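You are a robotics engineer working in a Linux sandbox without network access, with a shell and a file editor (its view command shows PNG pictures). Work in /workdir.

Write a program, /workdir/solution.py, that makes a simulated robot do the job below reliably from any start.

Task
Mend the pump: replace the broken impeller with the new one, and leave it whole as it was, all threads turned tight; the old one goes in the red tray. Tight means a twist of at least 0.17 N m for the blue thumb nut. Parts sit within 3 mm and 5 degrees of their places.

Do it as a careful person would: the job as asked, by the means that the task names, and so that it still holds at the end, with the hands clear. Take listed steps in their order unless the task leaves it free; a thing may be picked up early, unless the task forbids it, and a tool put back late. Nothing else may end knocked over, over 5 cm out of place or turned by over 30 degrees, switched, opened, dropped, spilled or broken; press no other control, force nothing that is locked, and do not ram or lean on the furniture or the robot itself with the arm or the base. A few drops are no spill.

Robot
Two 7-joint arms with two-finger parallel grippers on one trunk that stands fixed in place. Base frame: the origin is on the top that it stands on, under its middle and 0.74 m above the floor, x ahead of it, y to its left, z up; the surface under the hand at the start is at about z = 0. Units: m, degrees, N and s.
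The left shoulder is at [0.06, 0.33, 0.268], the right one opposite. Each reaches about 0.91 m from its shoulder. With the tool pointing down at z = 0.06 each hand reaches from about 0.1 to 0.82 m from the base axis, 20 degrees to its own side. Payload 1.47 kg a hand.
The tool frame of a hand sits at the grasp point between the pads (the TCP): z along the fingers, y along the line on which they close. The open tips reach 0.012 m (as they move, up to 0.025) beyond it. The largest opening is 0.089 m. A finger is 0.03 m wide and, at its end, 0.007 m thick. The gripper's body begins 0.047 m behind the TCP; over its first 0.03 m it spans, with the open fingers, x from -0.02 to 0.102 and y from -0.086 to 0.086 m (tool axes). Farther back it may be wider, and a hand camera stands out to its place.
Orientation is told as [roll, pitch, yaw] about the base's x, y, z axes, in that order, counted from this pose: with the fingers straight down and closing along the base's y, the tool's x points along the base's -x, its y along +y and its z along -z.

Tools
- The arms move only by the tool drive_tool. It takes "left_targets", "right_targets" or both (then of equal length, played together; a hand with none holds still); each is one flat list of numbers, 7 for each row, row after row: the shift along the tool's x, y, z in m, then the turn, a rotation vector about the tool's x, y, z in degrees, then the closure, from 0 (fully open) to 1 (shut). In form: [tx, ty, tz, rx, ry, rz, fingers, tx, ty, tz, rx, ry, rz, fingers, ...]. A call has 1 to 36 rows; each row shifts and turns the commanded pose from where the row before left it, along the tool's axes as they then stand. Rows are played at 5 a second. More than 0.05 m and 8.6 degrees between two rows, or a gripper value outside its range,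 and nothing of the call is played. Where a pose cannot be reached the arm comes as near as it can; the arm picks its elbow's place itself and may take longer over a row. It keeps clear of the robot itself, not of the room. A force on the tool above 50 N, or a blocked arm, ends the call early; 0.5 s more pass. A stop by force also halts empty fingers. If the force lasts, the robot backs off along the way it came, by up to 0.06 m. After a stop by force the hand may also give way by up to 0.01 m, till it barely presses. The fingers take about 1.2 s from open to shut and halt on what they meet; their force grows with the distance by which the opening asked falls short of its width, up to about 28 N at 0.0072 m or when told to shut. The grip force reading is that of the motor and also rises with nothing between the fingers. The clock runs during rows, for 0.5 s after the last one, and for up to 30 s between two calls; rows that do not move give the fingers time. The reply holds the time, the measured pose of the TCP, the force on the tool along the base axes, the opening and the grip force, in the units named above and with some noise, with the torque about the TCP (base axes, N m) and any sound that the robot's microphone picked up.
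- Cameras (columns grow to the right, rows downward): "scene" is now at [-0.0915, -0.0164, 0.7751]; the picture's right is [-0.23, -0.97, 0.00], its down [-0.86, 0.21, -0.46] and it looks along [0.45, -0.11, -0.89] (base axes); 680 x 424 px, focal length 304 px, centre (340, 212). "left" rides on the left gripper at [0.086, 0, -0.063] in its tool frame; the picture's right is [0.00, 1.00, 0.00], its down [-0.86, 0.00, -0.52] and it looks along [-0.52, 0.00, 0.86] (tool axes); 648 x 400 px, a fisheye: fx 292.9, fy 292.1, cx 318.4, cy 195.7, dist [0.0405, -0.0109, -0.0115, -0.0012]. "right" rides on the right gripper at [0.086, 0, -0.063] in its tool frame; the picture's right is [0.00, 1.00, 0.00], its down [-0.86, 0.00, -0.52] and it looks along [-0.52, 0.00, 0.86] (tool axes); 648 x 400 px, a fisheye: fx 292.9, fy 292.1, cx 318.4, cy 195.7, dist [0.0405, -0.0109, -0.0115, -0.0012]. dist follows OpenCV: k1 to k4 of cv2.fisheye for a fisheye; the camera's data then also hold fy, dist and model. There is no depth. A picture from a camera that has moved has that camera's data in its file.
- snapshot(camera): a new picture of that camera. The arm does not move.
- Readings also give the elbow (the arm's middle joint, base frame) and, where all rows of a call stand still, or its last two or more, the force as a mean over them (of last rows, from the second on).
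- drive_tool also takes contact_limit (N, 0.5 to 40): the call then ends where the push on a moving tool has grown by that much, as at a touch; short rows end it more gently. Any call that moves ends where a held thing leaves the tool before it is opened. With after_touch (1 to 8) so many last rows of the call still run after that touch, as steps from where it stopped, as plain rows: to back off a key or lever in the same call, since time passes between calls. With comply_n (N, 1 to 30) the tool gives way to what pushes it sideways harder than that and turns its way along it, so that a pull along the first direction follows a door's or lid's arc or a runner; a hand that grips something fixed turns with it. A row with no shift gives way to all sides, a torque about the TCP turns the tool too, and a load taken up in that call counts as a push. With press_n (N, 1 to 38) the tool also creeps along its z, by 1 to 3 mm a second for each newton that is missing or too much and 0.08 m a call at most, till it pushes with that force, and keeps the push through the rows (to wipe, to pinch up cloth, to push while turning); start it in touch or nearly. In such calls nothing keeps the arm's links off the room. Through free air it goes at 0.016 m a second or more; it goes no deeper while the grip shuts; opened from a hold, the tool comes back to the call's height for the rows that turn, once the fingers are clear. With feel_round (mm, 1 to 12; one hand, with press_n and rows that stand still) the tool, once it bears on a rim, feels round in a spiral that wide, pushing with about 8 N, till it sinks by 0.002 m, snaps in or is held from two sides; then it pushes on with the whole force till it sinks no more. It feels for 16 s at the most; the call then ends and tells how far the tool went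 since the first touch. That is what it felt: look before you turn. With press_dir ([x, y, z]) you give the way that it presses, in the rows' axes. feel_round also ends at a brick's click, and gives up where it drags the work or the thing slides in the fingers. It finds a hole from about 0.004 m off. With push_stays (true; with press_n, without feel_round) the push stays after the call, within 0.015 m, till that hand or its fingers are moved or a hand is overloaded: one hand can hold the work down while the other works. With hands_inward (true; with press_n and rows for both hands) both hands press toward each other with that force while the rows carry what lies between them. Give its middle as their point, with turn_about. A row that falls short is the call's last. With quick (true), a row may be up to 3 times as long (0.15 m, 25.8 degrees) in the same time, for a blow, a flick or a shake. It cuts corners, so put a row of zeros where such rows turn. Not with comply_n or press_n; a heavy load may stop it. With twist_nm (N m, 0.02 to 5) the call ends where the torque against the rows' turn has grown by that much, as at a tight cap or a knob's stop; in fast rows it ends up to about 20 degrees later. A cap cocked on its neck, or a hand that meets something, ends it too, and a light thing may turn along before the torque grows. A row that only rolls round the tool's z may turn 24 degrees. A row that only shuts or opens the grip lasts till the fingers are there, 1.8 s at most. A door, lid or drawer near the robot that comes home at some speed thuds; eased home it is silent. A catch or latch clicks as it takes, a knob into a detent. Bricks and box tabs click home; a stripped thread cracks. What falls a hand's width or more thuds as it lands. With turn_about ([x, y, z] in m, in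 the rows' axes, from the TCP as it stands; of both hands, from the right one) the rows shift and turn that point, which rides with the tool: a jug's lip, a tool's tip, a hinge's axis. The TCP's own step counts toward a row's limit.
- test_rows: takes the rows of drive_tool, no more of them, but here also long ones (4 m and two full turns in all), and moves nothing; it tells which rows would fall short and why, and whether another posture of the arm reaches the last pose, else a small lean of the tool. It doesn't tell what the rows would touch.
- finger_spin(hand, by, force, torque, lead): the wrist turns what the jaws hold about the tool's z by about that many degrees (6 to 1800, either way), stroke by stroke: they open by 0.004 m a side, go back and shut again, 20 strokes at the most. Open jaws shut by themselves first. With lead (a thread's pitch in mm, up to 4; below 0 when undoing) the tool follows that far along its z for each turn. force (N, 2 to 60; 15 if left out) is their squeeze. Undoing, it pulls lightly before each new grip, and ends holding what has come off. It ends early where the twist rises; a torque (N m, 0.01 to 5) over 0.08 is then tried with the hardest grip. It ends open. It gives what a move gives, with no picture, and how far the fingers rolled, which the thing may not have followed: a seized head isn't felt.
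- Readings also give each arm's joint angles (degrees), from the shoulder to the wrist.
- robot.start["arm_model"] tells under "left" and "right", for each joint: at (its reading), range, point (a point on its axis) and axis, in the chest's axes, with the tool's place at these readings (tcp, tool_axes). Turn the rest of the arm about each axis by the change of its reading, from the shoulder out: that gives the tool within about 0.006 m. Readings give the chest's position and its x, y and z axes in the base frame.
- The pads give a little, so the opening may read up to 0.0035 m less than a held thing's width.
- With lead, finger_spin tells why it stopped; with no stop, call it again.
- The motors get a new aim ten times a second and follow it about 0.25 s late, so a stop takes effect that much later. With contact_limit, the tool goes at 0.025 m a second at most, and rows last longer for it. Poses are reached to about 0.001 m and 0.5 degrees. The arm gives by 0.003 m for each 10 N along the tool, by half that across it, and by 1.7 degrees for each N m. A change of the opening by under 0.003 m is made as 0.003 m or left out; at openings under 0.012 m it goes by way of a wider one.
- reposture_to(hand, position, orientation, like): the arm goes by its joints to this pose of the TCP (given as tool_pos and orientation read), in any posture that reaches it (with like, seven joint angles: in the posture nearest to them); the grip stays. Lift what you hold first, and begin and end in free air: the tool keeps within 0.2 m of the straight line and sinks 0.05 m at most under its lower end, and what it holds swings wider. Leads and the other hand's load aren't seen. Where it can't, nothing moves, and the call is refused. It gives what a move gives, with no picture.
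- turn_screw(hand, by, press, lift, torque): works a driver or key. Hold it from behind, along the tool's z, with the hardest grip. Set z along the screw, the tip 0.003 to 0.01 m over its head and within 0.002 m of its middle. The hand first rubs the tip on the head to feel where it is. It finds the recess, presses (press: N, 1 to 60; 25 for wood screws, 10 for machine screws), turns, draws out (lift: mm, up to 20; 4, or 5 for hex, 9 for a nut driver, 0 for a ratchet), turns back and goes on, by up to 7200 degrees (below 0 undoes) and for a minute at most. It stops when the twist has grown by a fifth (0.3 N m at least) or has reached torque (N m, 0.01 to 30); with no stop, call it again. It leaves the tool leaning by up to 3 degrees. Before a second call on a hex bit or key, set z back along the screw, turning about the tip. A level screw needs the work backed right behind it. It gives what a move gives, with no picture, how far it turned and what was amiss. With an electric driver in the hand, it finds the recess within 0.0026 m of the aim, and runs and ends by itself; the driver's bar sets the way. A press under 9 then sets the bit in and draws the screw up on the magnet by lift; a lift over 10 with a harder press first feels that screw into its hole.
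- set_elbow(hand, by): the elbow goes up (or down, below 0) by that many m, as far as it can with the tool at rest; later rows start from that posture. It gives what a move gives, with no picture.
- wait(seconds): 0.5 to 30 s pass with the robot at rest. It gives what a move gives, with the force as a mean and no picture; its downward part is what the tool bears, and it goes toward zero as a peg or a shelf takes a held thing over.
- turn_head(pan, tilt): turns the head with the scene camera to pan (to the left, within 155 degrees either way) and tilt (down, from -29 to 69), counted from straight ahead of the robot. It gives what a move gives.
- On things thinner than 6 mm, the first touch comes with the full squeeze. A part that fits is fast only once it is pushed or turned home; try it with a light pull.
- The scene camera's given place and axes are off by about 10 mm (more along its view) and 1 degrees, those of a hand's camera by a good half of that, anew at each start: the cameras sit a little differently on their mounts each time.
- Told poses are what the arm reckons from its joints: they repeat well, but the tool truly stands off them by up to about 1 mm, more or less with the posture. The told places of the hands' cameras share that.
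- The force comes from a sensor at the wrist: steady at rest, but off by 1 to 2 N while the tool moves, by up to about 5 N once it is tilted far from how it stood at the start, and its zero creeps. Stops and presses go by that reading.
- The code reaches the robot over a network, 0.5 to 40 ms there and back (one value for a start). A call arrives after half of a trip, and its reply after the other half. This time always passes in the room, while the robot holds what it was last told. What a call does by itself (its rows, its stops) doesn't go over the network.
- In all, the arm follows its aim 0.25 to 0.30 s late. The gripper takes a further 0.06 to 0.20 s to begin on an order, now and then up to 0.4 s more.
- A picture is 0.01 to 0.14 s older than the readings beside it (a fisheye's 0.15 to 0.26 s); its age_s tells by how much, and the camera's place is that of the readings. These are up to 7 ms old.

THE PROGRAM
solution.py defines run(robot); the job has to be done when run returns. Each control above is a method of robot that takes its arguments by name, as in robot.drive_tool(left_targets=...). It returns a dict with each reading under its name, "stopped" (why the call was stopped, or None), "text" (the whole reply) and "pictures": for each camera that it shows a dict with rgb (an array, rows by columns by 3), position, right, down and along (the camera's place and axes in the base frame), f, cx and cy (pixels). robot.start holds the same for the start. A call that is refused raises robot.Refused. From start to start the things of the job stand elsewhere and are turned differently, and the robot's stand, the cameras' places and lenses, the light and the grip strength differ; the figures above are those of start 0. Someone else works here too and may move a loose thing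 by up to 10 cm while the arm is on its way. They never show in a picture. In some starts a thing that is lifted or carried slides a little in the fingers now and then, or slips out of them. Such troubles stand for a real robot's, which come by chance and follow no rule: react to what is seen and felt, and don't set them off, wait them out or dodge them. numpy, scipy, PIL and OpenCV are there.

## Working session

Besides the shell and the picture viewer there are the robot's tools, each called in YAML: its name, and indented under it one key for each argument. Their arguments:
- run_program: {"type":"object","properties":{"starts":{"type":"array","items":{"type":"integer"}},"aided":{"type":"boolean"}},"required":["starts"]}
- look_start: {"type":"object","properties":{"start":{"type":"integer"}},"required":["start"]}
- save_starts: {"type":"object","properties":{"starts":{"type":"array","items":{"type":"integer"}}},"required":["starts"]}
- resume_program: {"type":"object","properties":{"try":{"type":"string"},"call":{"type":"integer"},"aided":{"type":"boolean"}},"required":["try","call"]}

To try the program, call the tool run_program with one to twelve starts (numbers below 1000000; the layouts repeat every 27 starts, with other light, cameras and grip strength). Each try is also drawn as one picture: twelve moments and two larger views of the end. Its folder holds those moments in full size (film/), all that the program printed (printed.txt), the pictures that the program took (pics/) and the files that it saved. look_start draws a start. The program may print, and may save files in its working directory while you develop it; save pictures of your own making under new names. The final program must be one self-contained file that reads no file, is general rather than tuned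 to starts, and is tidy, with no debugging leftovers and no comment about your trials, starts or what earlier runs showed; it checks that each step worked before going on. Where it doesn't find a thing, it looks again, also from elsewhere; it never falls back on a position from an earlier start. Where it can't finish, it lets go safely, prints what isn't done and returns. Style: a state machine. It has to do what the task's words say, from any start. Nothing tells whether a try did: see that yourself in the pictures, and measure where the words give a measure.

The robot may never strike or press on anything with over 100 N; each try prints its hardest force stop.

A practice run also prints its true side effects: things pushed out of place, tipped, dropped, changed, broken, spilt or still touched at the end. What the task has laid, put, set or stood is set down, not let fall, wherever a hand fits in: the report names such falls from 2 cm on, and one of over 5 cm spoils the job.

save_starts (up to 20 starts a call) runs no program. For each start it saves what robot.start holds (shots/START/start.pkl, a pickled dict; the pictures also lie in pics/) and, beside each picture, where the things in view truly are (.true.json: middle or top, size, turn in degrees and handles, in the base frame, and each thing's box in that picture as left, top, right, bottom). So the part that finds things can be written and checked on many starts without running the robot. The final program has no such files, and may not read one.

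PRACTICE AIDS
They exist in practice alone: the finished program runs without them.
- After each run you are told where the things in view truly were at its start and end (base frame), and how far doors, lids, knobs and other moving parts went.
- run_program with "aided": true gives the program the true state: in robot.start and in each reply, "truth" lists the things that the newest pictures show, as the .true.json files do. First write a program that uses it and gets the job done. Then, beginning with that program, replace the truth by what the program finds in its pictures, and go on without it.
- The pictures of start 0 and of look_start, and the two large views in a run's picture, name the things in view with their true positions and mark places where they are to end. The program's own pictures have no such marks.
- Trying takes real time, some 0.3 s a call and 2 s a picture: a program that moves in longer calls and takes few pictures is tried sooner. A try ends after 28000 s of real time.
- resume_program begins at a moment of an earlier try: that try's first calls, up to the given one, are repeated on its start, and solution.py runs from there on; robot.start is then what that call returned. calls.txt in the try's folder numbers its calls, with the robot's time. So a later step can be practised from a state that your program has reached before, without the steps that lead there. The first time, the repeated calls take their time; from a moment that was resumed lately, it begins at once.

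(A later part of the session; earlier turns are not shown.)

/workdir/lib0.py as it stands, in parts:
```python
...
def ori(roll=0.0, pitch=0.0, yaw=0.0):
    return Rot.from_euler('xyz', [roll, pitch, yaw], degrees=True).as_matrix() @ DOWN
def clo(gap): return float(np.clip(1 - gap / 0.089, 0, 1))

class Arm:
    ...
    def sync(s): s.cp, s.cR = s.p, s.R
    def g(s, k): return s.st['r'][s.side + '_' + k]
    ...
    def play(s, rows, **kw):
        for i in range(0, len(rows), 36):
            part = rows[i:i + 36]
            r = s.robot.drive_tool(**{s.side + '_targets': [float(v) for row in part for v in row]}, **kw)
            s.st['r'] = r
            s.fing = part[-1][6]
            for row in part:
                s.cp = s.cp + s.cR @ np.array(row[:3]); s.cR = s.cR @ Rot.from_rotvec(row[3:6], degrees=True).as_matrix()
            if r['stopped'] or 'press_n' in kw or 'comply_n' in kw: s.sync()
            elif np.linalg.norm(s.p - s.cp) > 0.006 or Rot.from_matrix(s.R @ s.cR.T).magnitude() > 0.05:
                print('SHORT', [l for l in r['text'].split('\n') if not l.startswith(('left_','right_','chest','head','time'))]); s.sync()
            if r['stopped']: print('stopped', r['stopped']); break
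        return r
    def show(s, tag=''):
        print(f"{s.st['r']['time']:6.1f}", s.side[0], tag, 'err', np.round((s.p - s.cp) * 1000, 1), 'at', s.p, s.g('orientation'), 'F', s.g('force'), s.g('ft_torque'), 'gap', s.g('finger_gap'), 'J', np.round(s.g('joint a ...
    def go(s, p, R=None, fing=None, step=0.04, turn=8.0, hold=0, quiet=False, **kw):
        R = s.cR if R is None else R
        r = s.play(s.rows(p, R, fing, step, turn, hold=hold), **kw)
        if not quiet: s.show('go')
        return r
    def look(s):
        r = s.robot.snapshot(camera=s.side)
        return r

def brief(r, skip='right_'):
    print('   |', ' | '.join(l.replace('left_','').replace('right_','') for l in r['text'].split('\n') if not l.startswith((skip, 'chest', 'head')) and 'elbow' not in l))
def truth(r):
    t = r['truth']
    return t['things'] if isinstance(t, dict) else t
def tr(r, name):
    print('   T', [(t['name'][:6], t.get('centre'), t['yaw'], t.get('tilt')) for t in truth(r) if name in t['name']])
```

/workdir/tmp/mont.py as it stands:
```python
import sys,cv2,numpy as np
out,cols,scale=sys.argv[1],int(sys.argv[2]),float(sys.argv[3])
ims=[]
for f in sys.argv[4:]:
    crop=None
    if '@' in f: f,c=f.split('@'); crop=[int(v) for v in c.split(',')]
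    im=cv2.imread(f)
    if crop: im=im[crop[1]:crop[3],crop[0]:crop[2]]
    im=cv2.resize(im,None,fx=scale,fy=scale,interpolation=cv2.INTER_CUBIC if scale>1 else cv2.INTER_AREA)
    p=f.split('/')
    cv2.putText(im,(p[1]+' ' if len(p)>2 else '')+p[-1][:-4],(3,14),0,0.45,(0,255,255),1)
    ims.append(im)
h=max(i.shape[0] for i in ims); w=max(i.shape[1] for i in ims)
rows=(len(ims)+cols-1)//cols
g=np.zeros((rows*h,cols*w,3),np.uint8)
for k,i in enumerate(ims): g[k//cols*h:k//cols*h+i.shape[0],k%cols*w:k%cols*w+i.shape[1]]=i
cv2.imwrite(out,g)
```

View /workdir/runs/008_start0/film.png

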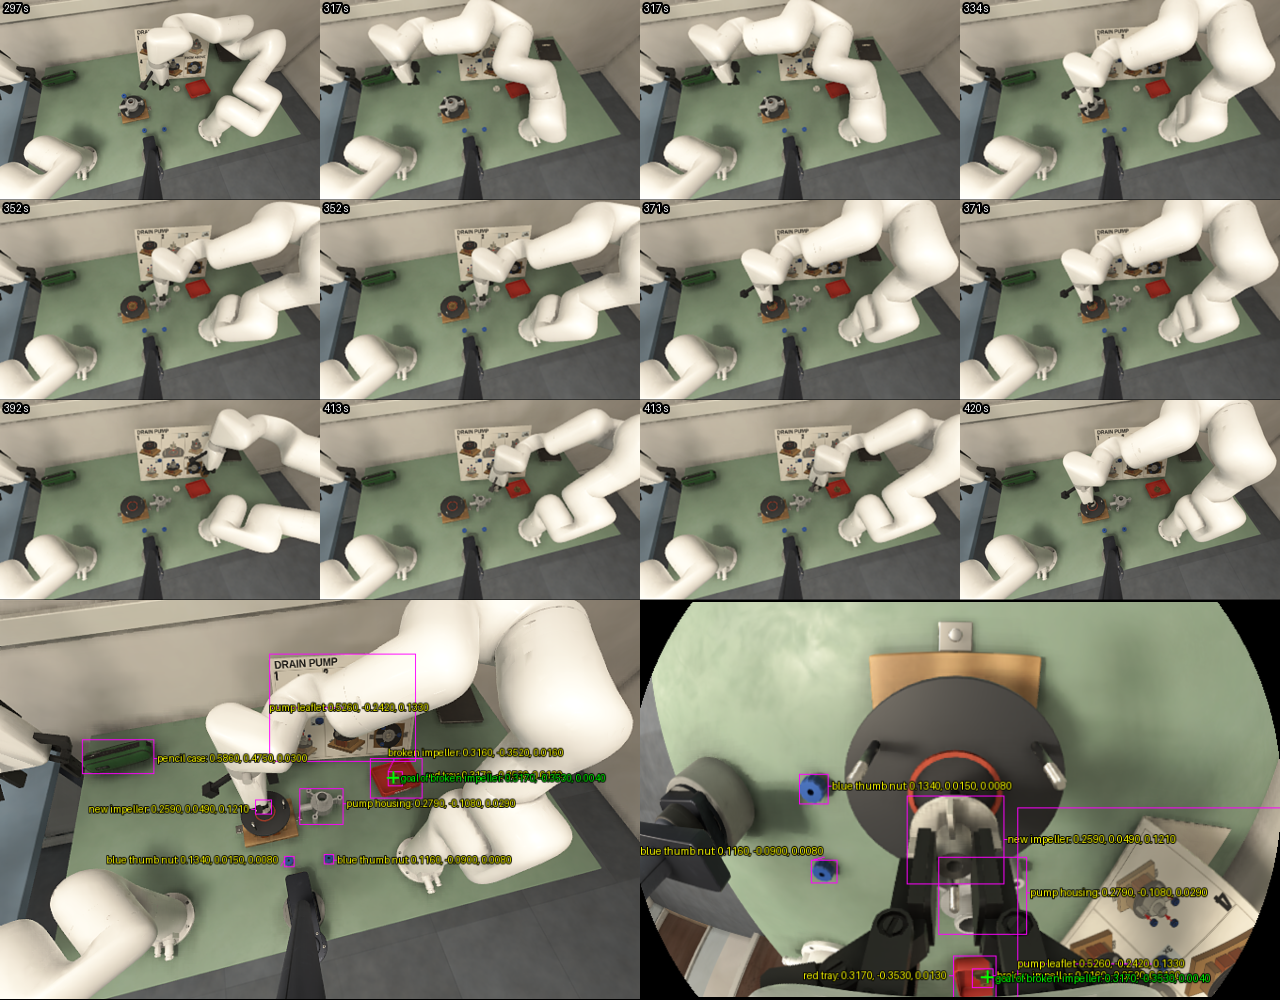

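```bash
cd /workdir; P=runs/008_start0; python3 tmp/mont.py tmp/a.png 3 1.6 $P/film/01_317s.png@60,20,400,260 $P/film/02_317s.png@60,20,400,260 $P/film/03_334s.png@60,20,400,260 $P/pics/273_right.png@150,140,490,380 $P/pics/285_right.png@150,140,490,380 $P/pics/289_right.png@150,140,490,380 $P/pics/309_right.png@150,140,490,380 $P/pics/311_right.png@150,140,490,380 $P/pics/315_right.png@150,140,490,380; sed -n '174,186p' $P/calls.txt | tr '\n' ';'; echo; sed -n '174,186p' runs/007_start0/calls.txt | tr '\n' ';'; head -5 $P/printed.txt | cut -c1-200
```

```text
174 298.1 s wait;175 300.5 s reposture_to;176 302.4 s drive_tool;177 311.0 s finger_spin;178 312.6 s drive_tool;179 316.8 s drive_tool;180 318.3 s drive_tool;181 321.5 s drive_tool;182 322.9 s drive_tool;183 323.0 s snapshot;184 323.9 s drive_tool;185 324.0 s snapshot;186 325.5 s drive_tool;
174 298.1 s wait;175 300.5 s reposture_to;176 302.4 s drive_tool;177 311.0 s finger_spin;178 312.6 s drive_tool;179 316.6 s drive_tool;180 318.1 s drive_tool;181 320.7 s drive_tool;182 321.9 s drive_tool;183 322.0 s snapshot;184 323.1 s drive_tool;185 323.1 s snapshot;186 324.5 s drive_tool;stopped stopped in row 13 (right hand): the force on the tool changed by as much as was asked; the commanded pose now lies on the row's line, as far along as the tool got
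 376.1 r go err [0. 0. 0.] at [0.2598 0.0505 0.1142] [-0.3, -0.1, -89.9] F [-0.1, -0.2, 0.3] [0.01, -0.03, 0.01] gap 0.0276 J [80, 2, -18, 135, 1, 43, -29]
 378.8 r go err [-0.4 -0.5 -0.2] at [0.2596 0.0495 0.1152] [-0.3, -0.1, -89.9] F [0.9, -0.1, -0.1] [0.02, -0.02, 0.01] gap 0.0159 J [80, 2, -18, 135, 1, 44, -29]
 380.2 r go err [-0.5 -0.5 -0.2] at [0.2595 0.0495 0.1172] [-0.3, -0.1, -89.9] F [0.3, 0.0, -0.5] [0.03, -0.02, 0.0] gap 0.0159 J [80, 2, -18, 135, 1, 44, -29]
   T [('broken', [0.259, 0.05, 0.087], -90.0, 0)]
```

View /workdir/tmp/a.png

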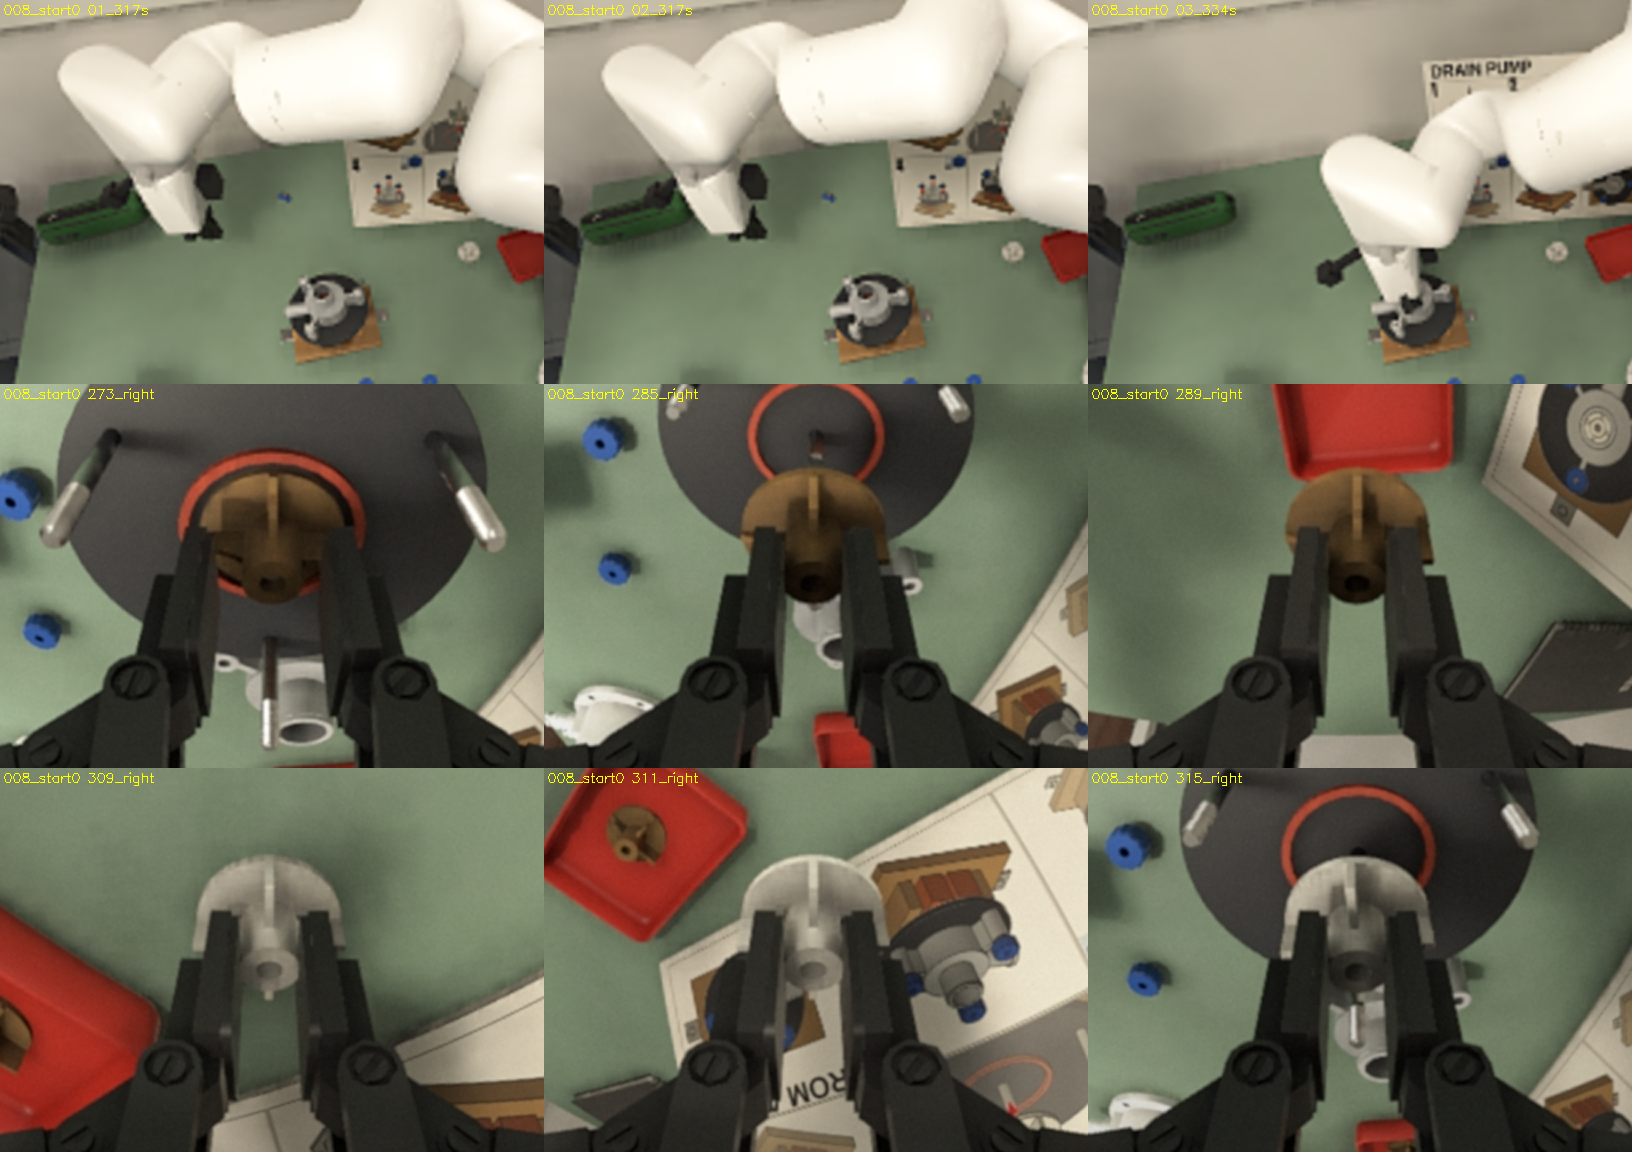

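```bash
cd /workdir; python3 - <<'E'
s=open('lib0.py').read()
s=s.replace("if r['stopped']: print('stopped', r['stopped']); break","""if r['stopped']:
                if 'as much as was asked' not in r['stopped']: print('stopped', r['stopped'][:150])
                break""")
s=s.replace("""'err', np.round((s.p - s.cp) * 1000, 1), 'at', s.p, s.g('orientation'), 'F', s.g('force'), s.g('ft_torque'), 'gap', s.g('finger_gap'), 'J', np.round(s.g('joint angles')).astype(int).tolist())""","""s.p, s.g('orientation'), 'F', s.g('force'), s.g('finger_gap'))""")
open('lib0.py','w').write(s)
E
cat > body.py <<'E'

def run(robot):
    st = {'r': robot.wait(seconds=0.5)}
    L, R = Arm(robot, 'left', st), Arm(robot, 'right', st)
    q = dict(quiet=True)
    for dx, dy in [(0, 0), (0.001, 0), (0.002, 0), (0.003, 0), (-0.001, 0), (-0.002, 0), (0, 0.001), (0, 0.002), (0, -0.001), (0, -0.002), (0, 0)]:
        R.go([0.26 + dx, 0.05 + dy, 0.142], step=0.01, **q)
        R.go([0.26 + dx, 0.05 + dy, 0.112], step=0.002, contact_limit=3.0, **q); R.show(f'imp {dx} {dy}'); tr(st['r'], 'new')
    R.go(R.cp, fing=clo(0.028), **q); tr(R.look(), 'new')
    R.go([0.26, 0.05, 0.16], **q); R.look()
    R.go([0.26, 0.05, 0.2], **q)
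    R.go([0.2790, -0.1105, 0.2], fing=clo(0.05), **q); tr(R.look(), 'hous')
    R.go([0.2790, -0.1105, 0.0635], step=0.02, hold=2, **q)
    R.go(R.cp, fing=1.0, hold=1); R.look()
    R.go([0.2790, -0.1105, 0.195], step=0.02, **q)
    R.go([0.26, 0.05, 0.195], step=0.02, hold=1); tr(R.look(), 'hous')
    for dx, dy, yaw in [(0, 0, 0), (0.001, 0, 0), (0.002, 0, 0), (0.003, 0, 0), (-0.001, 0, 0), (-0.002, 0, 0), (0, 0.001, 0), (0, 0.002, 0), (0, -0.001, 0), (0, -0.002, 0), (0, 0, 1.5), (0, 0, -1.5), (0, 0, 3), (0, 0, 0)]:
        R.go([R.cp[0], R.cp[1], 0.186], step=0.01, **q)
        R.go([0.26 + dx, 0.05 + dy, 0.186], ori(0, 0, -90 + yaw), **q)
        R.go([0.26 + dx, 0.05 + dy, 0.134], step=0.003, contact_limit=4.0, **q); R.show(f'hous {dx} {dy} {yaw}'); tr(st['r'], 'hous')
    R.go(R.cp, fing=clo(0.05), **q); tr(R.look(), 'hous')
    R.go([0.26, 0.05, 0.2], fing=clo(0.04), **q); R.look()
    R.go([0.134, 0.015, 0.2], ori(0, 0, -90), **q)
    R.go([0.134, 0.015, 0.08], **q); tr(R.look(), 'nut')
    R.go([0.134, 0.015, 0.028], step=0.015, hold=2, **q); R.look()
    R.go(R.cp, fing=1.0, hold=1); R.look()
    R.go([0.134, 0.015, 0.165], step=0.02, **q)
    R.go([0.2172, 0.0802, 0.165], ori(0, 0, -60), step=0.02, hold=1); tr(R.look(), 'nut')
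E
cat lib0.py body.py > solution.py
```

```text
(no output)
```

resume_program:
  try: "runs/008_start0"
  call: 270
  aided: true

```text
start 0: the program ran to its end; ended at 544 s after 92 calls; force stops 0; side effects: pump nut1 on the floor; pump nut0 is still touched; picture: runs/009_start0/film.png
truly, at the start (base frame, m): new impeller middle [0.352, -0.229, 0.012], turned -42.0 degrees; pump housing middle [0.26, 0.053, 0.103], turned -90.0 degrees; blue thumb nut middle [0.26, -0.003, 0.113], turned -90.0 degrees; blue thumb nut middle [0.303, 0.081, 0.113], turned -90.0 degrees; blue thumb nut middle [0.217, 0.08, 0.113], turned -90.0 degrees; broken impeller middle [0.26, 0.05, 0.086], turned -90.0 degrees; red tray inside top [0.317, -0.353, 0.004], turned -84.0 degrees; pump leaflet middle [0.526, -0.242, 0.133], turned -98.0 degrees; red tray middle [0.317, -0.353, 0.013], turned -84.0 degrees
truly, at the end (base frame, m): new impeller middle [0.26, 0.05, 0.086], turned -90.0 degrees; pump housing middle [0.26, 0.053, 0.103], turned -90.0 degrees; blue thumb nut middle [0.217, 0.08, 0.145], turned -43.0 degrees; blue thumb nut middle [0.116, -0.09, 0.008], turned -62.0 degrees; broken impeller middle [0.316, -0.352, 0.016], turned -90.0 degrees; red tray inside top [0.317, -0.353, 0.004], turned -84.0 degrees; pencil case middle [0.586, 0.475, 0.03], turned -83.0 degrees; pump leaflet middle [0.526, -0.242, 0.133], turned -98.0 degrees
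96 0.1957] [0.0, 0.0, -89.9] F [-0.2, -0.1, -0.7] 0.0336
   T [('pump h', [0.26, 0.053, 0.161], -90.0, 0)]
 475.4 r hous 0 0 0 [0.2608 0.0496 0.138 ] [0.0, 0.0, -89.9] F [-0.6, -0.7, 0.9] 0.0336
   T [('pump h', [0.261, 0.053, 0.103], -90.0, 0)]
 482.1 r hous 0.001 0 0 [0.2604 0.0495 0.1381] [0.0, -0.1, -90.3] F [-0.9, -1.0, 0.6] 0.0336
   T [('pump h', [0.26, 0.053, 0.103], -91.0, 0)]
 485.8 r hous 0.002 0 0 [0.2622 0.0501 0.182 ] [0.0, 0.0, -89.8] F [-0.4, -0.2, 0.0] 0.0336
   T [('pump h', [0.262, 0.053, 0.147], -90.0, 0)]
 488.7 r hous 0.003 0 0 [0.2635 0.0502 0.1819] [0.0, -0.1, -90.3] F [-0.2, -0.2, 0.0] 0.0336
   T [('pump h', [0.263, 0.054, 0.147], -91.0, 0)]
 493.7 r hous -0.001 0 0 [0.2592 0.0494 0.1482] [0.0, -0.1, -89.8] F [1.0, -0.2, -1.2] 0.0336
   T [('pump h', [0.259, 0.053, 0.114], -90.0, 0)]
 497.2 r hous -0.002 0 0 [0.2575 0.0509 0.1819] [0.0, -0.1, -89.8] F [-0.2, -0.2, -0.2] 0.0336
   T [('pump h', [0.258, 0.054, 0.147], -90.0, 0)]
 500.1 r hous 0 0.001 0 [0.26   0.051  0.1817] [0.0, 0.4, -90.3] F [-0.3, -0.4, 0.1] 0.0336
   T [('pump h', [0.26, 0.054, 0.147], -91.0, 0)]
 503.0 r hous 0 0.002 0 [0.2602 0.0515 0.1818] [0.0, -0.1, -89.8] F [-0.5, -0.3, 0.2] 0.0336
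   T [('pump h', [0.26, 0.055, 0.147], -90.0, 0)]
 508.9 r hous 0 -0.001 0 [0.2599 0.0493 0.138 ] [0.0, 0.0, -90.3] F [0.0, -0.1, 0.0] 0.0336
   T [('pump h', [0.26, 0.053, 0.103], -91.0, 0)]
 515.6 r hous 0 -0.002 0 [0.2601 0.0485 0.1379] [0.0, 0.0, -89.8] F [-0.2, 0.0, 1.1] 0.0336
   T [('pump h', [0.26, 0.052, 0.103], -90.0, 0)]
 519.3 r hous 0 0 1.5 [0.2599 0.0486 0.1804] [0.0, -0.3, -88.9] F [0.1, -1.0, -0.9] 0.0336
   T [('pump h', [0.26, 0.052, 0.146], -89.0, 1)]
 522.3 r hous 0 0 -1.5 [0.2603 0.0514 0.1818] [0.0, 0.4, -91.0] F [-0.1, -0.3, 0.3] 0.0336
   T [('pump h', [0.26, 0.055, 0.147], -91.0, 0)]
 525.2 r hous 0 0 3 [0.2599 0.0488 0.1818] [0.0, -0.1, -87.3] F [-0.2, -0.3, 0.4] 0.0336
   T [('pump h', [0.26, 0.052, 0.147], -88.0, 0)]
 531.1 r hous 0 0 0 [0.2599 0.0501 0.1379] [0.0, -0.1, -89.8] F [0.0, -0.3, -0.1] 0.0336
   T [('pump h', [0.26, 0.053, 0.103], -90.0, 0)]
   T [('pump h', [0.26, 0.053, 0.103], -90.0, 0)]
   T [('blue t', [0.134, 0.015, 0.008], -72.0, 0), ('blue t', [0.116, -0.09, 0.008], -62.0, 0)]
 539.6 r go [0.1334 0.0155 0.0283] [0.0, 0.1, -90.3] F [-0.2, -0.1, -0.1] 0.0243
 543.6 r go [0.2174 0.0803 0.165 ] [-0.2, 0.1, -60.2] F [-0.3, -0.2, -0.4] 0.0243
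   T [('blue t', [0.217, 0.08, 0.145], -43.0, 0), ('blue t', [0.116, -0.09, 0.008], -62.0, 0)]
```

```bash
cd /workdir; head -34 runs/009_start0/printed.txt | paste - - | cut -c1-200
```

```text
 425.3 r imp 0 0 [0.26   0.051  0.1155] [0.1, 0.1, -89.8] F [-0.1, -0.2, 0.2] 0.0159	   T [('new im', [0.26, 0.05, 0.086], -90.0, 0)]
 428.4 r imp 0.001 0 [0.2606 0.0499 0.1331] [0.1, 0.1, -89.8] F [-0.8, 0.6, -0.5] 0.0159	   T [('new im', [0.26, 0.05, 0.103], -90.0, 1)]
 430.9 r imp 0.002 0 [0.2625 0.0501 0.1356] [0.1, 0.1, -89.8] F [-0.2, -0.1, 0.3] 0.0159	   T [('new im', [0.262, 0.05, 0.106], -90.0, 1)]
 433.3 r imp 0.003 0 [0.2628 0.0497 0.1354] [0.1, 0.1, -89.8] F [-0.1, 0.0, 0.3] 0.0159	   T [('new im', [0.262, 0.049, 0.106], -90.0, 0)]
 436.4 r imp -0.001 0 [0.2596 0.0503 0.1296] [0.2, 0.1, -89.8] F [1.3, 0.4, -0.5] 0.0159	   T [('new im', [0.26, 0.05, 0.1], -90.0, 0)]
 439.1 r imp -0.002 0 [0.2568 0.0494 0.1356] [0.1, 0.1, -89.8] F [-0.2, -0.2, 0.3] 0.0159	   T [('new im', [0.257, 0.049, 0.106], -90.0, 1)]
 441.5 r imp 0 0.001 [0.2608 0.0511 0.1347] [0.1, 0.1, -89.8] F [0.0, -0.1, -0.3] 0.0159	   T [('new im', [0.261, 0.051, 0.105], -90.0, 0)]
 444.1 r imp 0 0.002 [0.2601 0.0515 0.1339] [0.1, 0.1, -89.8] F [-0.2, -0.4, -0.1] 0.0159	   T [('new im', [0.26, 0.051, 0.104], -90.0, 0)]
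 448.5 r imp 0 -0.001 [0.26   0.0503 0.1155] [0.1, 0.1, -89.8] F [0.1, 0.5, 0.4] 0.0159	   T [('new im', [0.26, 0.05, 0.086], -90.0, 0)]
 451.7 r imp 0 -0.002 [0.2598 0.048  0.1335] [0.3, 0.6, -89.8] F [0.3, 2.0, 0.3] 0.0159	   T [('new im', [0.26, 0.048, 0.104], -90.0, 4)]
 455.9 r imp 0 0 [0.2599 0.0498 0.1162] [0.1, 0.1, -89.8] F [-0.2, 0.1, -0.1] 0.0159	   T [('new im', [0.26, 0.05, 0.086], -90.0, 3)]
   T [('new im', [0.26, 0.05, 0.086], -90.0, 0)]	   T [('pump h', [0.279, -0.108, 0.029], -90.0, 0)]
 464.8 r go [ 0.2785 -0.1111  0.0638] [0.0, 0.0, -89.9] F [-0.2, 0.0, 0.0] 0.0336	 469.4 r go [0.2606 0.0496 0.1957] [0.0, 0.0, -89.9] F [-0.2, -0.1, -0.7] 0.0336
   T [('pump h', [0.26, 0.053, 0.161], -90.0, 0)]	 475.4 r hous 0 0 0 [0.2608 0.0496 0.138 ] [0.0, 0.0, -89.9] F [-0.6, -0.7, 0.9] 0.0336
   T [('pump h', [0.261, 0.053, 0.103], -90.0, 0)]	 482.1 r hous 0.001 0 0 [0.2604 0.0495 0.1381] [0.0, -0.1, -90.3] F [-0.9, -1.0, 0.6] 0.0336
   T [('pump h', [0.26, 0.053, 0.103], -91.0, 0)]	 485.8 r hous 0.002 0 0 [0.2622 0.0501 0.182 ] [0.0, 0.0, -89.8] F [-0.4, -0.2, 0.0] 0.0336
   T [('pump h', [0.262, 0.053, 0.147], -90.0, 0)]	 488.7 r hous 0.003 0 0 [0.2635 0.0502 0.1819] [0.0, -0.1, -90.3] F [-0.2, -0.2, 0.0] 0.0336
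```

```bash
cd /workdir; cat > body.py <<'E'

def run(robot):
    st = {'r': robot.wait(seconds=0.5)}
    L, R = Arm(robot, 'left', st), Arm(robot, 'right', st)
    q = dict(quiet=True)
    def nut(): print('   T', [(t['centre'], t['yaw'], t['tilt']) for t in truth(st['r']) if 'nut' in t['name'] and t['centre'][2] > 0.05])
    R.look()
    x, y = 0.2171, 0.0803
    for dx, dy in [(0, 0), (0.001, 0), (0.002, 0), (-0.001, 0), (-0.002, 0), (0, 0.001), (0, 0.002), (0, -0.002), (0, 0)]:
        R.go([x + dx, y + dy, 0.149], step=0.01, **q)
        R.go([x + dx, y + dy, 0.13], step=0.001, contact_limit=3.0, **q); R.show(f'nut {dx} {dy}'); nut()
    R.go(R.cp - [0, 0, 0.001], **q); R.show('press'); nut()
    R.look()
    for k in range(4):
        R.go(R.cp - [0, 0, 0.0001], R.cR @ Rot.from_euler('z', 40, degrees=True).as_matrix(), **q); R.show('turn'); nut()
    R.go(R.cp + [0, 0, 0.002], hold=2, **q); R.show('pull'); nut()
    R.go(R.cp - [0, 0, 0.002], hold=2, **q)
    for k in range(3):
        st['r'] = robot.finger_spin(hand='right', by=1080, lead=1.0, torque=0.25); brief(st['r'], 'left_'); nut(); R.sync()
        if st['r']['stopped']: break
    R.look()
    for tq in (0.35, 0.5, 0.8, 1.5):
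        st['r'] = robot.finger_spin(hand='right', by=120, lead=1.0, torque=tq); brief(st['r'], 'left_'); nut(); R.sync()
E
cat lib0.py body.py > solution.py; P=runs/008_start0; python3 tmp/mont.py tmp/a.png 4 5 $P/pics/285_right.png@280,130,360,220 $P/pics/283_right.png@280,160,360,290 $P/pics/301_right.png@280,180,360,280 $P/pics/306_right.png@280,190,360,290
```

```text
(no output)
```

resume_program:
  try: "runs/009_start0"
  call: 362
  aided: true

```text
start 0: the program ran to its end; ended at 801 s after 36 calls; force stops 0; side effects: pump nut1 on the floor; picture: runs/010_start0/film.png
truly, at the start (base frame, m): new impeller middle [0.352, -0.229, 0.012], turned -42.0 degrees; pump housing middle [0.26, 0.053, 0.103], turned -90.0 degrees; blue thumb nut middle [0.26, -0.003, 0.113], turned -90.0 degrees; blue thumb nut middle [0.303, 0.081, 0.113], turned -90.0 degrees; blue thumb nut middle [0.217, 0.08, 0.113], turned -90.0 degrees; broken impeller middle [0.26, 0.05, 0.086], turned -90.0 degrees; red tray inside top [0.317, -0.353, 0.004], turned -84.0 degrees; pump leaflet middle [0.526, -0.242, 0.133], turned -98.0 degrees; red tray middle [0.317, -0.353, 0.013], turned -84.0 degrees
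truly, at the end (base frame, m): new impeller middle [0.26, 0.05, 0.086], turned -90.0 degrees; pump housing middle [0.26, 0.053, 0.103], turned -90.0 degrees; blue thumb nut middle [0.217, 0.08, 0.113], turned 102.0 degrees; blue thumb nut middle [0.116, -0.09, 0.008], turned -62.0 degrees; broken impeller middle [0.316, -0.352, 0.016], turned -90.0 degrees; red tray inside top [0.317, -0.353, 0.004], turned -84.0 degrees; pencil case middle [0.586, 0.475, 0.03], turned -83.0 degrees; pump leaflet middle [0.526, -0.242, 0.133], turned -98.0 degrees
 force: [0.0, 0.14, -0.22] | ft_torque: [0.0, 0.0, 0.02] | finger_gap: 0.0375 | grip_force: 0.0 | joint angles: [43.9, 0.2, 25.4, 131.9, -0.7, 47.0, 150.6] | fingers rolled: 940.0 | strokes: 6
   T [([0.217, 0.08, 0.116], -65.0, 0)]
   | time: 702.7 | tool_pos: [0.2166, 0.0806, 0.1405] | orientation: [-0.5, -0.2, 99.1] | force: [-0.1, 0.3, -0.3] | mean force: [-0.09, 0.28, -0.34] | ft_torque: [-0.04, -0.02, 0.01] | finger_gap: 0.0375 | grip_force: 0.2 | joint angles: [37.8, 0.8, 31.5, 131.7, -1.1, 47.2, 150.9] | fingers rolled: 900.0 | strokes: 6
   T [([0.217, 0.08, 0.114], 115.0, 0)]
   | time: 739.5 | tool_pos: [0.2166, 0.0806, 0.1389] | orientation: [-0.5, 0.4, 158.0] | force: [0.1, 0.3, -0.3] | mean force: [0.1, 0.37, -0.29] | ft_torque: [-0.04, 0.03, 0.01] | finger_gap: 0.0375 | grip_force: 0.0 | joint angles: [36.4, 1.0, 32.9, 131.8, -1.4, 46.9, 92.3] | fingers rolled: 309.0 | strokes: 4 | stopped: the twist at the wrist rose to the torque asked for
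   T [([0.217, 0.08, 0.113], 113.0, 0)]
   | time: 752.2 | tool_pos: [0.2164, 0.0807, 0.1387] | orientation: [-0.4, 0.5, 148.4] | force: [0.1, 0.3, -0.3] | mean force: [0.14, 0.31, -0.29] | ft_torque: [-0.03, 0.03, 0.01] | finger_gap: 0.0375 | grip_force: 0.1 | joint angles: [36.6, 1.2, 32.9, 131.6, -1.6, 47.1, 102.1] | fingers rolled: 1.0 | strokes: 2 | stopped: the twist at the wrist rose to the torque asked for
   T [([0.217, 0.08, 0.113], 106.0, 0)]
   | time: 770.2 | tool_pos: [0.2167, 0.0805, 0.1384] | orientation: [-0.4, 0.9, 149.3] | force: [0.0, 0.2, -0.2] | mean force: [0.08, 0.26, -0.19] | ft_torque: [-0.02, 0.02, 0.01] | finger_gap: 0.0375 | grip_force: 0.1 | joint angles: [36.5, 1.2, 33.0, 131.6, -2.3, 47.1, 101.8] | fingers rolled: 120.0 | strokes: 2
   T [([0.217, 0.08, 0.113], 103.0, 0)]
   | time: 785.8 | tool_pos: [0.2165, 0.0805, 0.138] | orientation: [-0.4, 1.1, 149.4] | force: [0.0, 0.2, -0.3] | mean force: [0.14, 0.14, -0.25] | ft_torque: [-0.02, 0.01, 0.01] | finger_gap: 0.0363 | grip_force: 0.1 | joint angles: [36.5, 1.4, 33.2, 131.6, -2.6, 47.1, 102.0] | fingers rolled: 120.0 | strokes: 2
   T [([0.217, 0.08, 0.113], 102.0, 0)]
   | time: 800.7 | tool_pos: [0.2174, 0.0801, 0.138] | orientation: [-0.3, 0.9, 149.8] | force: [-0.1, 0.3, -0.2] | mean force: [-0.14, 0.29, -0.13] | ft_torque: [-0.04, -0.01, 0.0] | finger_gap: 0.0363 | grip_force: 0.1 | joint angles: [36.2, 1.4, 33.3, 131.5, -2.4, 47.2, 101.3] | fingers rolled: 120.0 | strokes: 2
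   T [([0.217, 0.08, 0.113], 102.0, 0)]
```

```bash
cd /workdir; cat runs/010_start0/printed.txt | paste - - | head -16| cut -c1-200
```

```text
 548.8 r nut 0 0 [0.2167 0.0808 0.1393] [-0.2, 0.0, -60.2] F [-1.3, -1.3, 0.7] 0.0243	   T [([0.217, 0.08, 0.119], -43.0, 0)]
 551.6 r nut 0.001 0 [0.2189 0.0805 0.1463] [-0.2, 0.1, -60.2] F [-0.1, -0.1, 0.1] 0.0243	   T [([0.219, 0.08, 0.126], -43.0, 0)]
 554.0 r nut 0.002 0 [0.2188 0.0804 0.1463] [-0.2, 0.1, -60.2] F [-0.2, -0.3, 0.4] 0.0243	   T [([0.219, 0.08, 0.126], -43.0, 0)]
 557.6 r nut -0.001 0 [0.2167 0.0808 0.1394] [-0.1, 0.1, -60.2] F [0.3, 0.3, -0.1] 0.0243	   T [([0.217, 0.08, 0.119], -43.0, 0)]
 560.3 r nut -0.002 0 [0.2141 0.0803 0.1464] [-0.2, 0.1, -60.2] F [-0.2, -0.3, 0.3] 0.0243	   T [([0.214, 0.08, 0.126], -43.0, 0)]
 562.7 r nut 0 0.001 [0.2174 0.0807 0.1455] [-0.2, 0.1, -60.2] F [-0.3, -0.1, -0.2] 0.0243	   T [([0.217, 0.08, 0.125], -43.0, 0)]
 565.1 r nut 0 0.002 [0.2167 0.0818 0.1463] [-0.2, 0.0, -60.2] F [0.0, -0.3, 0.0] 0.0243	   T [([0.217, 0.082, 0.126], -43.0, 0)]
 567.7 r nut 0 -0.002 [0.2168 0.0796 0.146 ] [-0.2, 0.1, -60.2] F [-0.5, 0.5, 0.1] 0.0243	   T [([0.217, 0.079, 0.125], -43.0, 0)]
 570.3 r nut 0 0 [0.2182 0.0798 0.1463] [-0.2, 0.1, -60.2] F [-0.2, -0.3, 0.1] 0.0243	   T [([0.218, 0.08, 0.126], -43.0, 0)]
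 571.0 r press [0.2183 0.0801 0.1463] [-0.2, 0.1, -60.2] F [-0.1, -0.3, 2.0] 0.0243	   T [([0.218, 0.08, 0.126], -43.0, 0)]
 572.7 r turn [0.2171 0.0799 0.1457] [-0.3, 0.3, -100.0] F [-2.0, 0.9, 0.3] 0.0243	   T [([0.217, 0.08, 0.125], -83.0, 0)]
 574.3 r turn [0.2172 0.0798 0.1458] [-0.3, -0.1, -139.9] F [-0.7, 0.5, -0.1] 0.0243	   T [([0.217, 0.08, 0.125], -123.0, 0)]
 575.9 r turn [0.2171 0.0798 0.1456] [-0.3, -0.1, -179.9] F [-0.2, 0.1, -0.3] 0.0243	   T [([0.217, 0.08, 0.125], -163.0, 0)]
 577.5 r turn [0.2172 0.0798 0.1456] [0.0, -0.3, 139.9] F [0.0, 0.1, -0.3] 0.0243	   T [([0.217, 0.08, 0.125], 157.0, 0)]
 578.6 r pull [0.2173 0.0798 0.1476] [0.0, -0.3, 140.0] F [0.0, -0.1, -0.3] 0.0243	   T [([0.217, 0.08, 0.127], 157.0, 0)]
   | time: 641.1 | tool_pos: [0.2163, 0.081, 0.1433] | orientation: [-0.8, -0.6, 99.2] | force: [0.0, 0.1, -0.3] | mean force: [0.0, 0.14, -0.22] | ft_torque: [0.0, 0.0, 0.02] | finger_gap: 0.0375 | g
```

View /workdir/tmp/a.png

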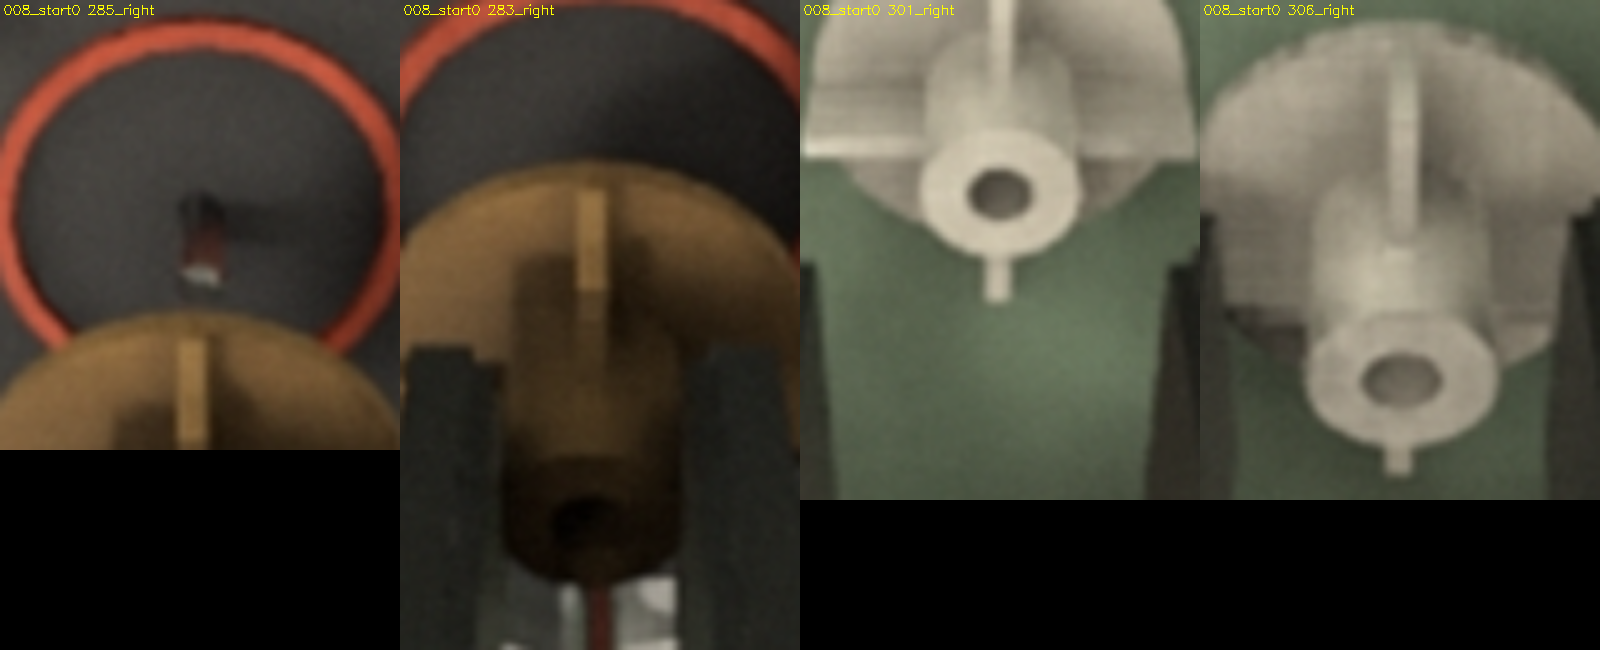

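```bash
cd /workdir; cat > body.py <<'E'

def run(robot):
    st = {'r': robot.start}
    L, R = Arm(robot, 'left', st), Arm(robot, 'right', st)
    q = dict(quiet=True)
    def imp():
        return [t for t in truth(st['r']) if t['name'] == 'new impeller'][0]
    L.go([0.3, 0.40, 0.40], ori(0, 0, 0), **q)
    t = imp(); c = np.array(t['centre'])
    yaw = (t['yaw'] + 45) % 90 - 45
    R.go([c[0], c[1], 0.33], ori(0, 0, yaw), **q)
    R.go([c[0], c[1], 0.15], fing=clo(0.056), **q); R.look()
    st['r'] = robot.wait(seconds=0.5)
    t = imp(); c2 = np.array(t['centre'])
    if np.linalg.norm(c2 - c) > 0.002: print('MOVED', c, c2, t['yaw'])
    c = c2; yaw = (t['yaw'] + 45) % 90 - 45
    R.go([c[0], c[1], 0.15], ori(0, 0, yaw), **q)
    R.go([c[0], c[1], 0.029], step=0.02, hold=1, **q)
    t = imp(); c2 = np.array(t['centre'])
    if np.linalg.norm(c2 - c) > 0.002: print('MOVED late', c, c2, t['yaw']); return
    R.go(R.cp, fing=1.0, hold=1); R.look()
    def rel():
        t = imp()
        return np.r_[R.R.T @ (np.array(t['centre']) - R.p) * 1000, (t['yaw'] - R.g('orientation')[2] + 45) % 90 - 45, t['tilt']]
    last = rel(); print('grip', np.round(last, 1), R.g('grip_force'))
    for i in range(16):
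        p = [[c[0], c[1], 0.06], [c[0], c[1], 0.2], [0.26, -0.13, 0.2], [c[0], c[1], 0.2]][i % 4]
        r = R.go(p, step=0.02, **q)
        now = rel()
        if np.abs(now - last).max() > 1.5 or r['stopped']:
            print('  leg', i, 't', r['time'], 'rel', np.round(now, 1), 'gap', R.g('finger_gap'), 'at', R.p); last = now; R.look()
        if r['stopped']:
            for k in range(3):
                st['r'] = robot.wait(seconds=1.0); robot.snapshot(camera='scene'); print('   ', imp()['centre'], imp()['tilt'])
            return
    R.go([c[0], c[1], 0.029], step=0.02, **q)
    R.go(R.cp, fing=clo(0.056), **q)
    R.go([c[0], c[1], 0.2], **q)
E
cat lib0.py body.py > solution.py
```

```text
(no output)
```

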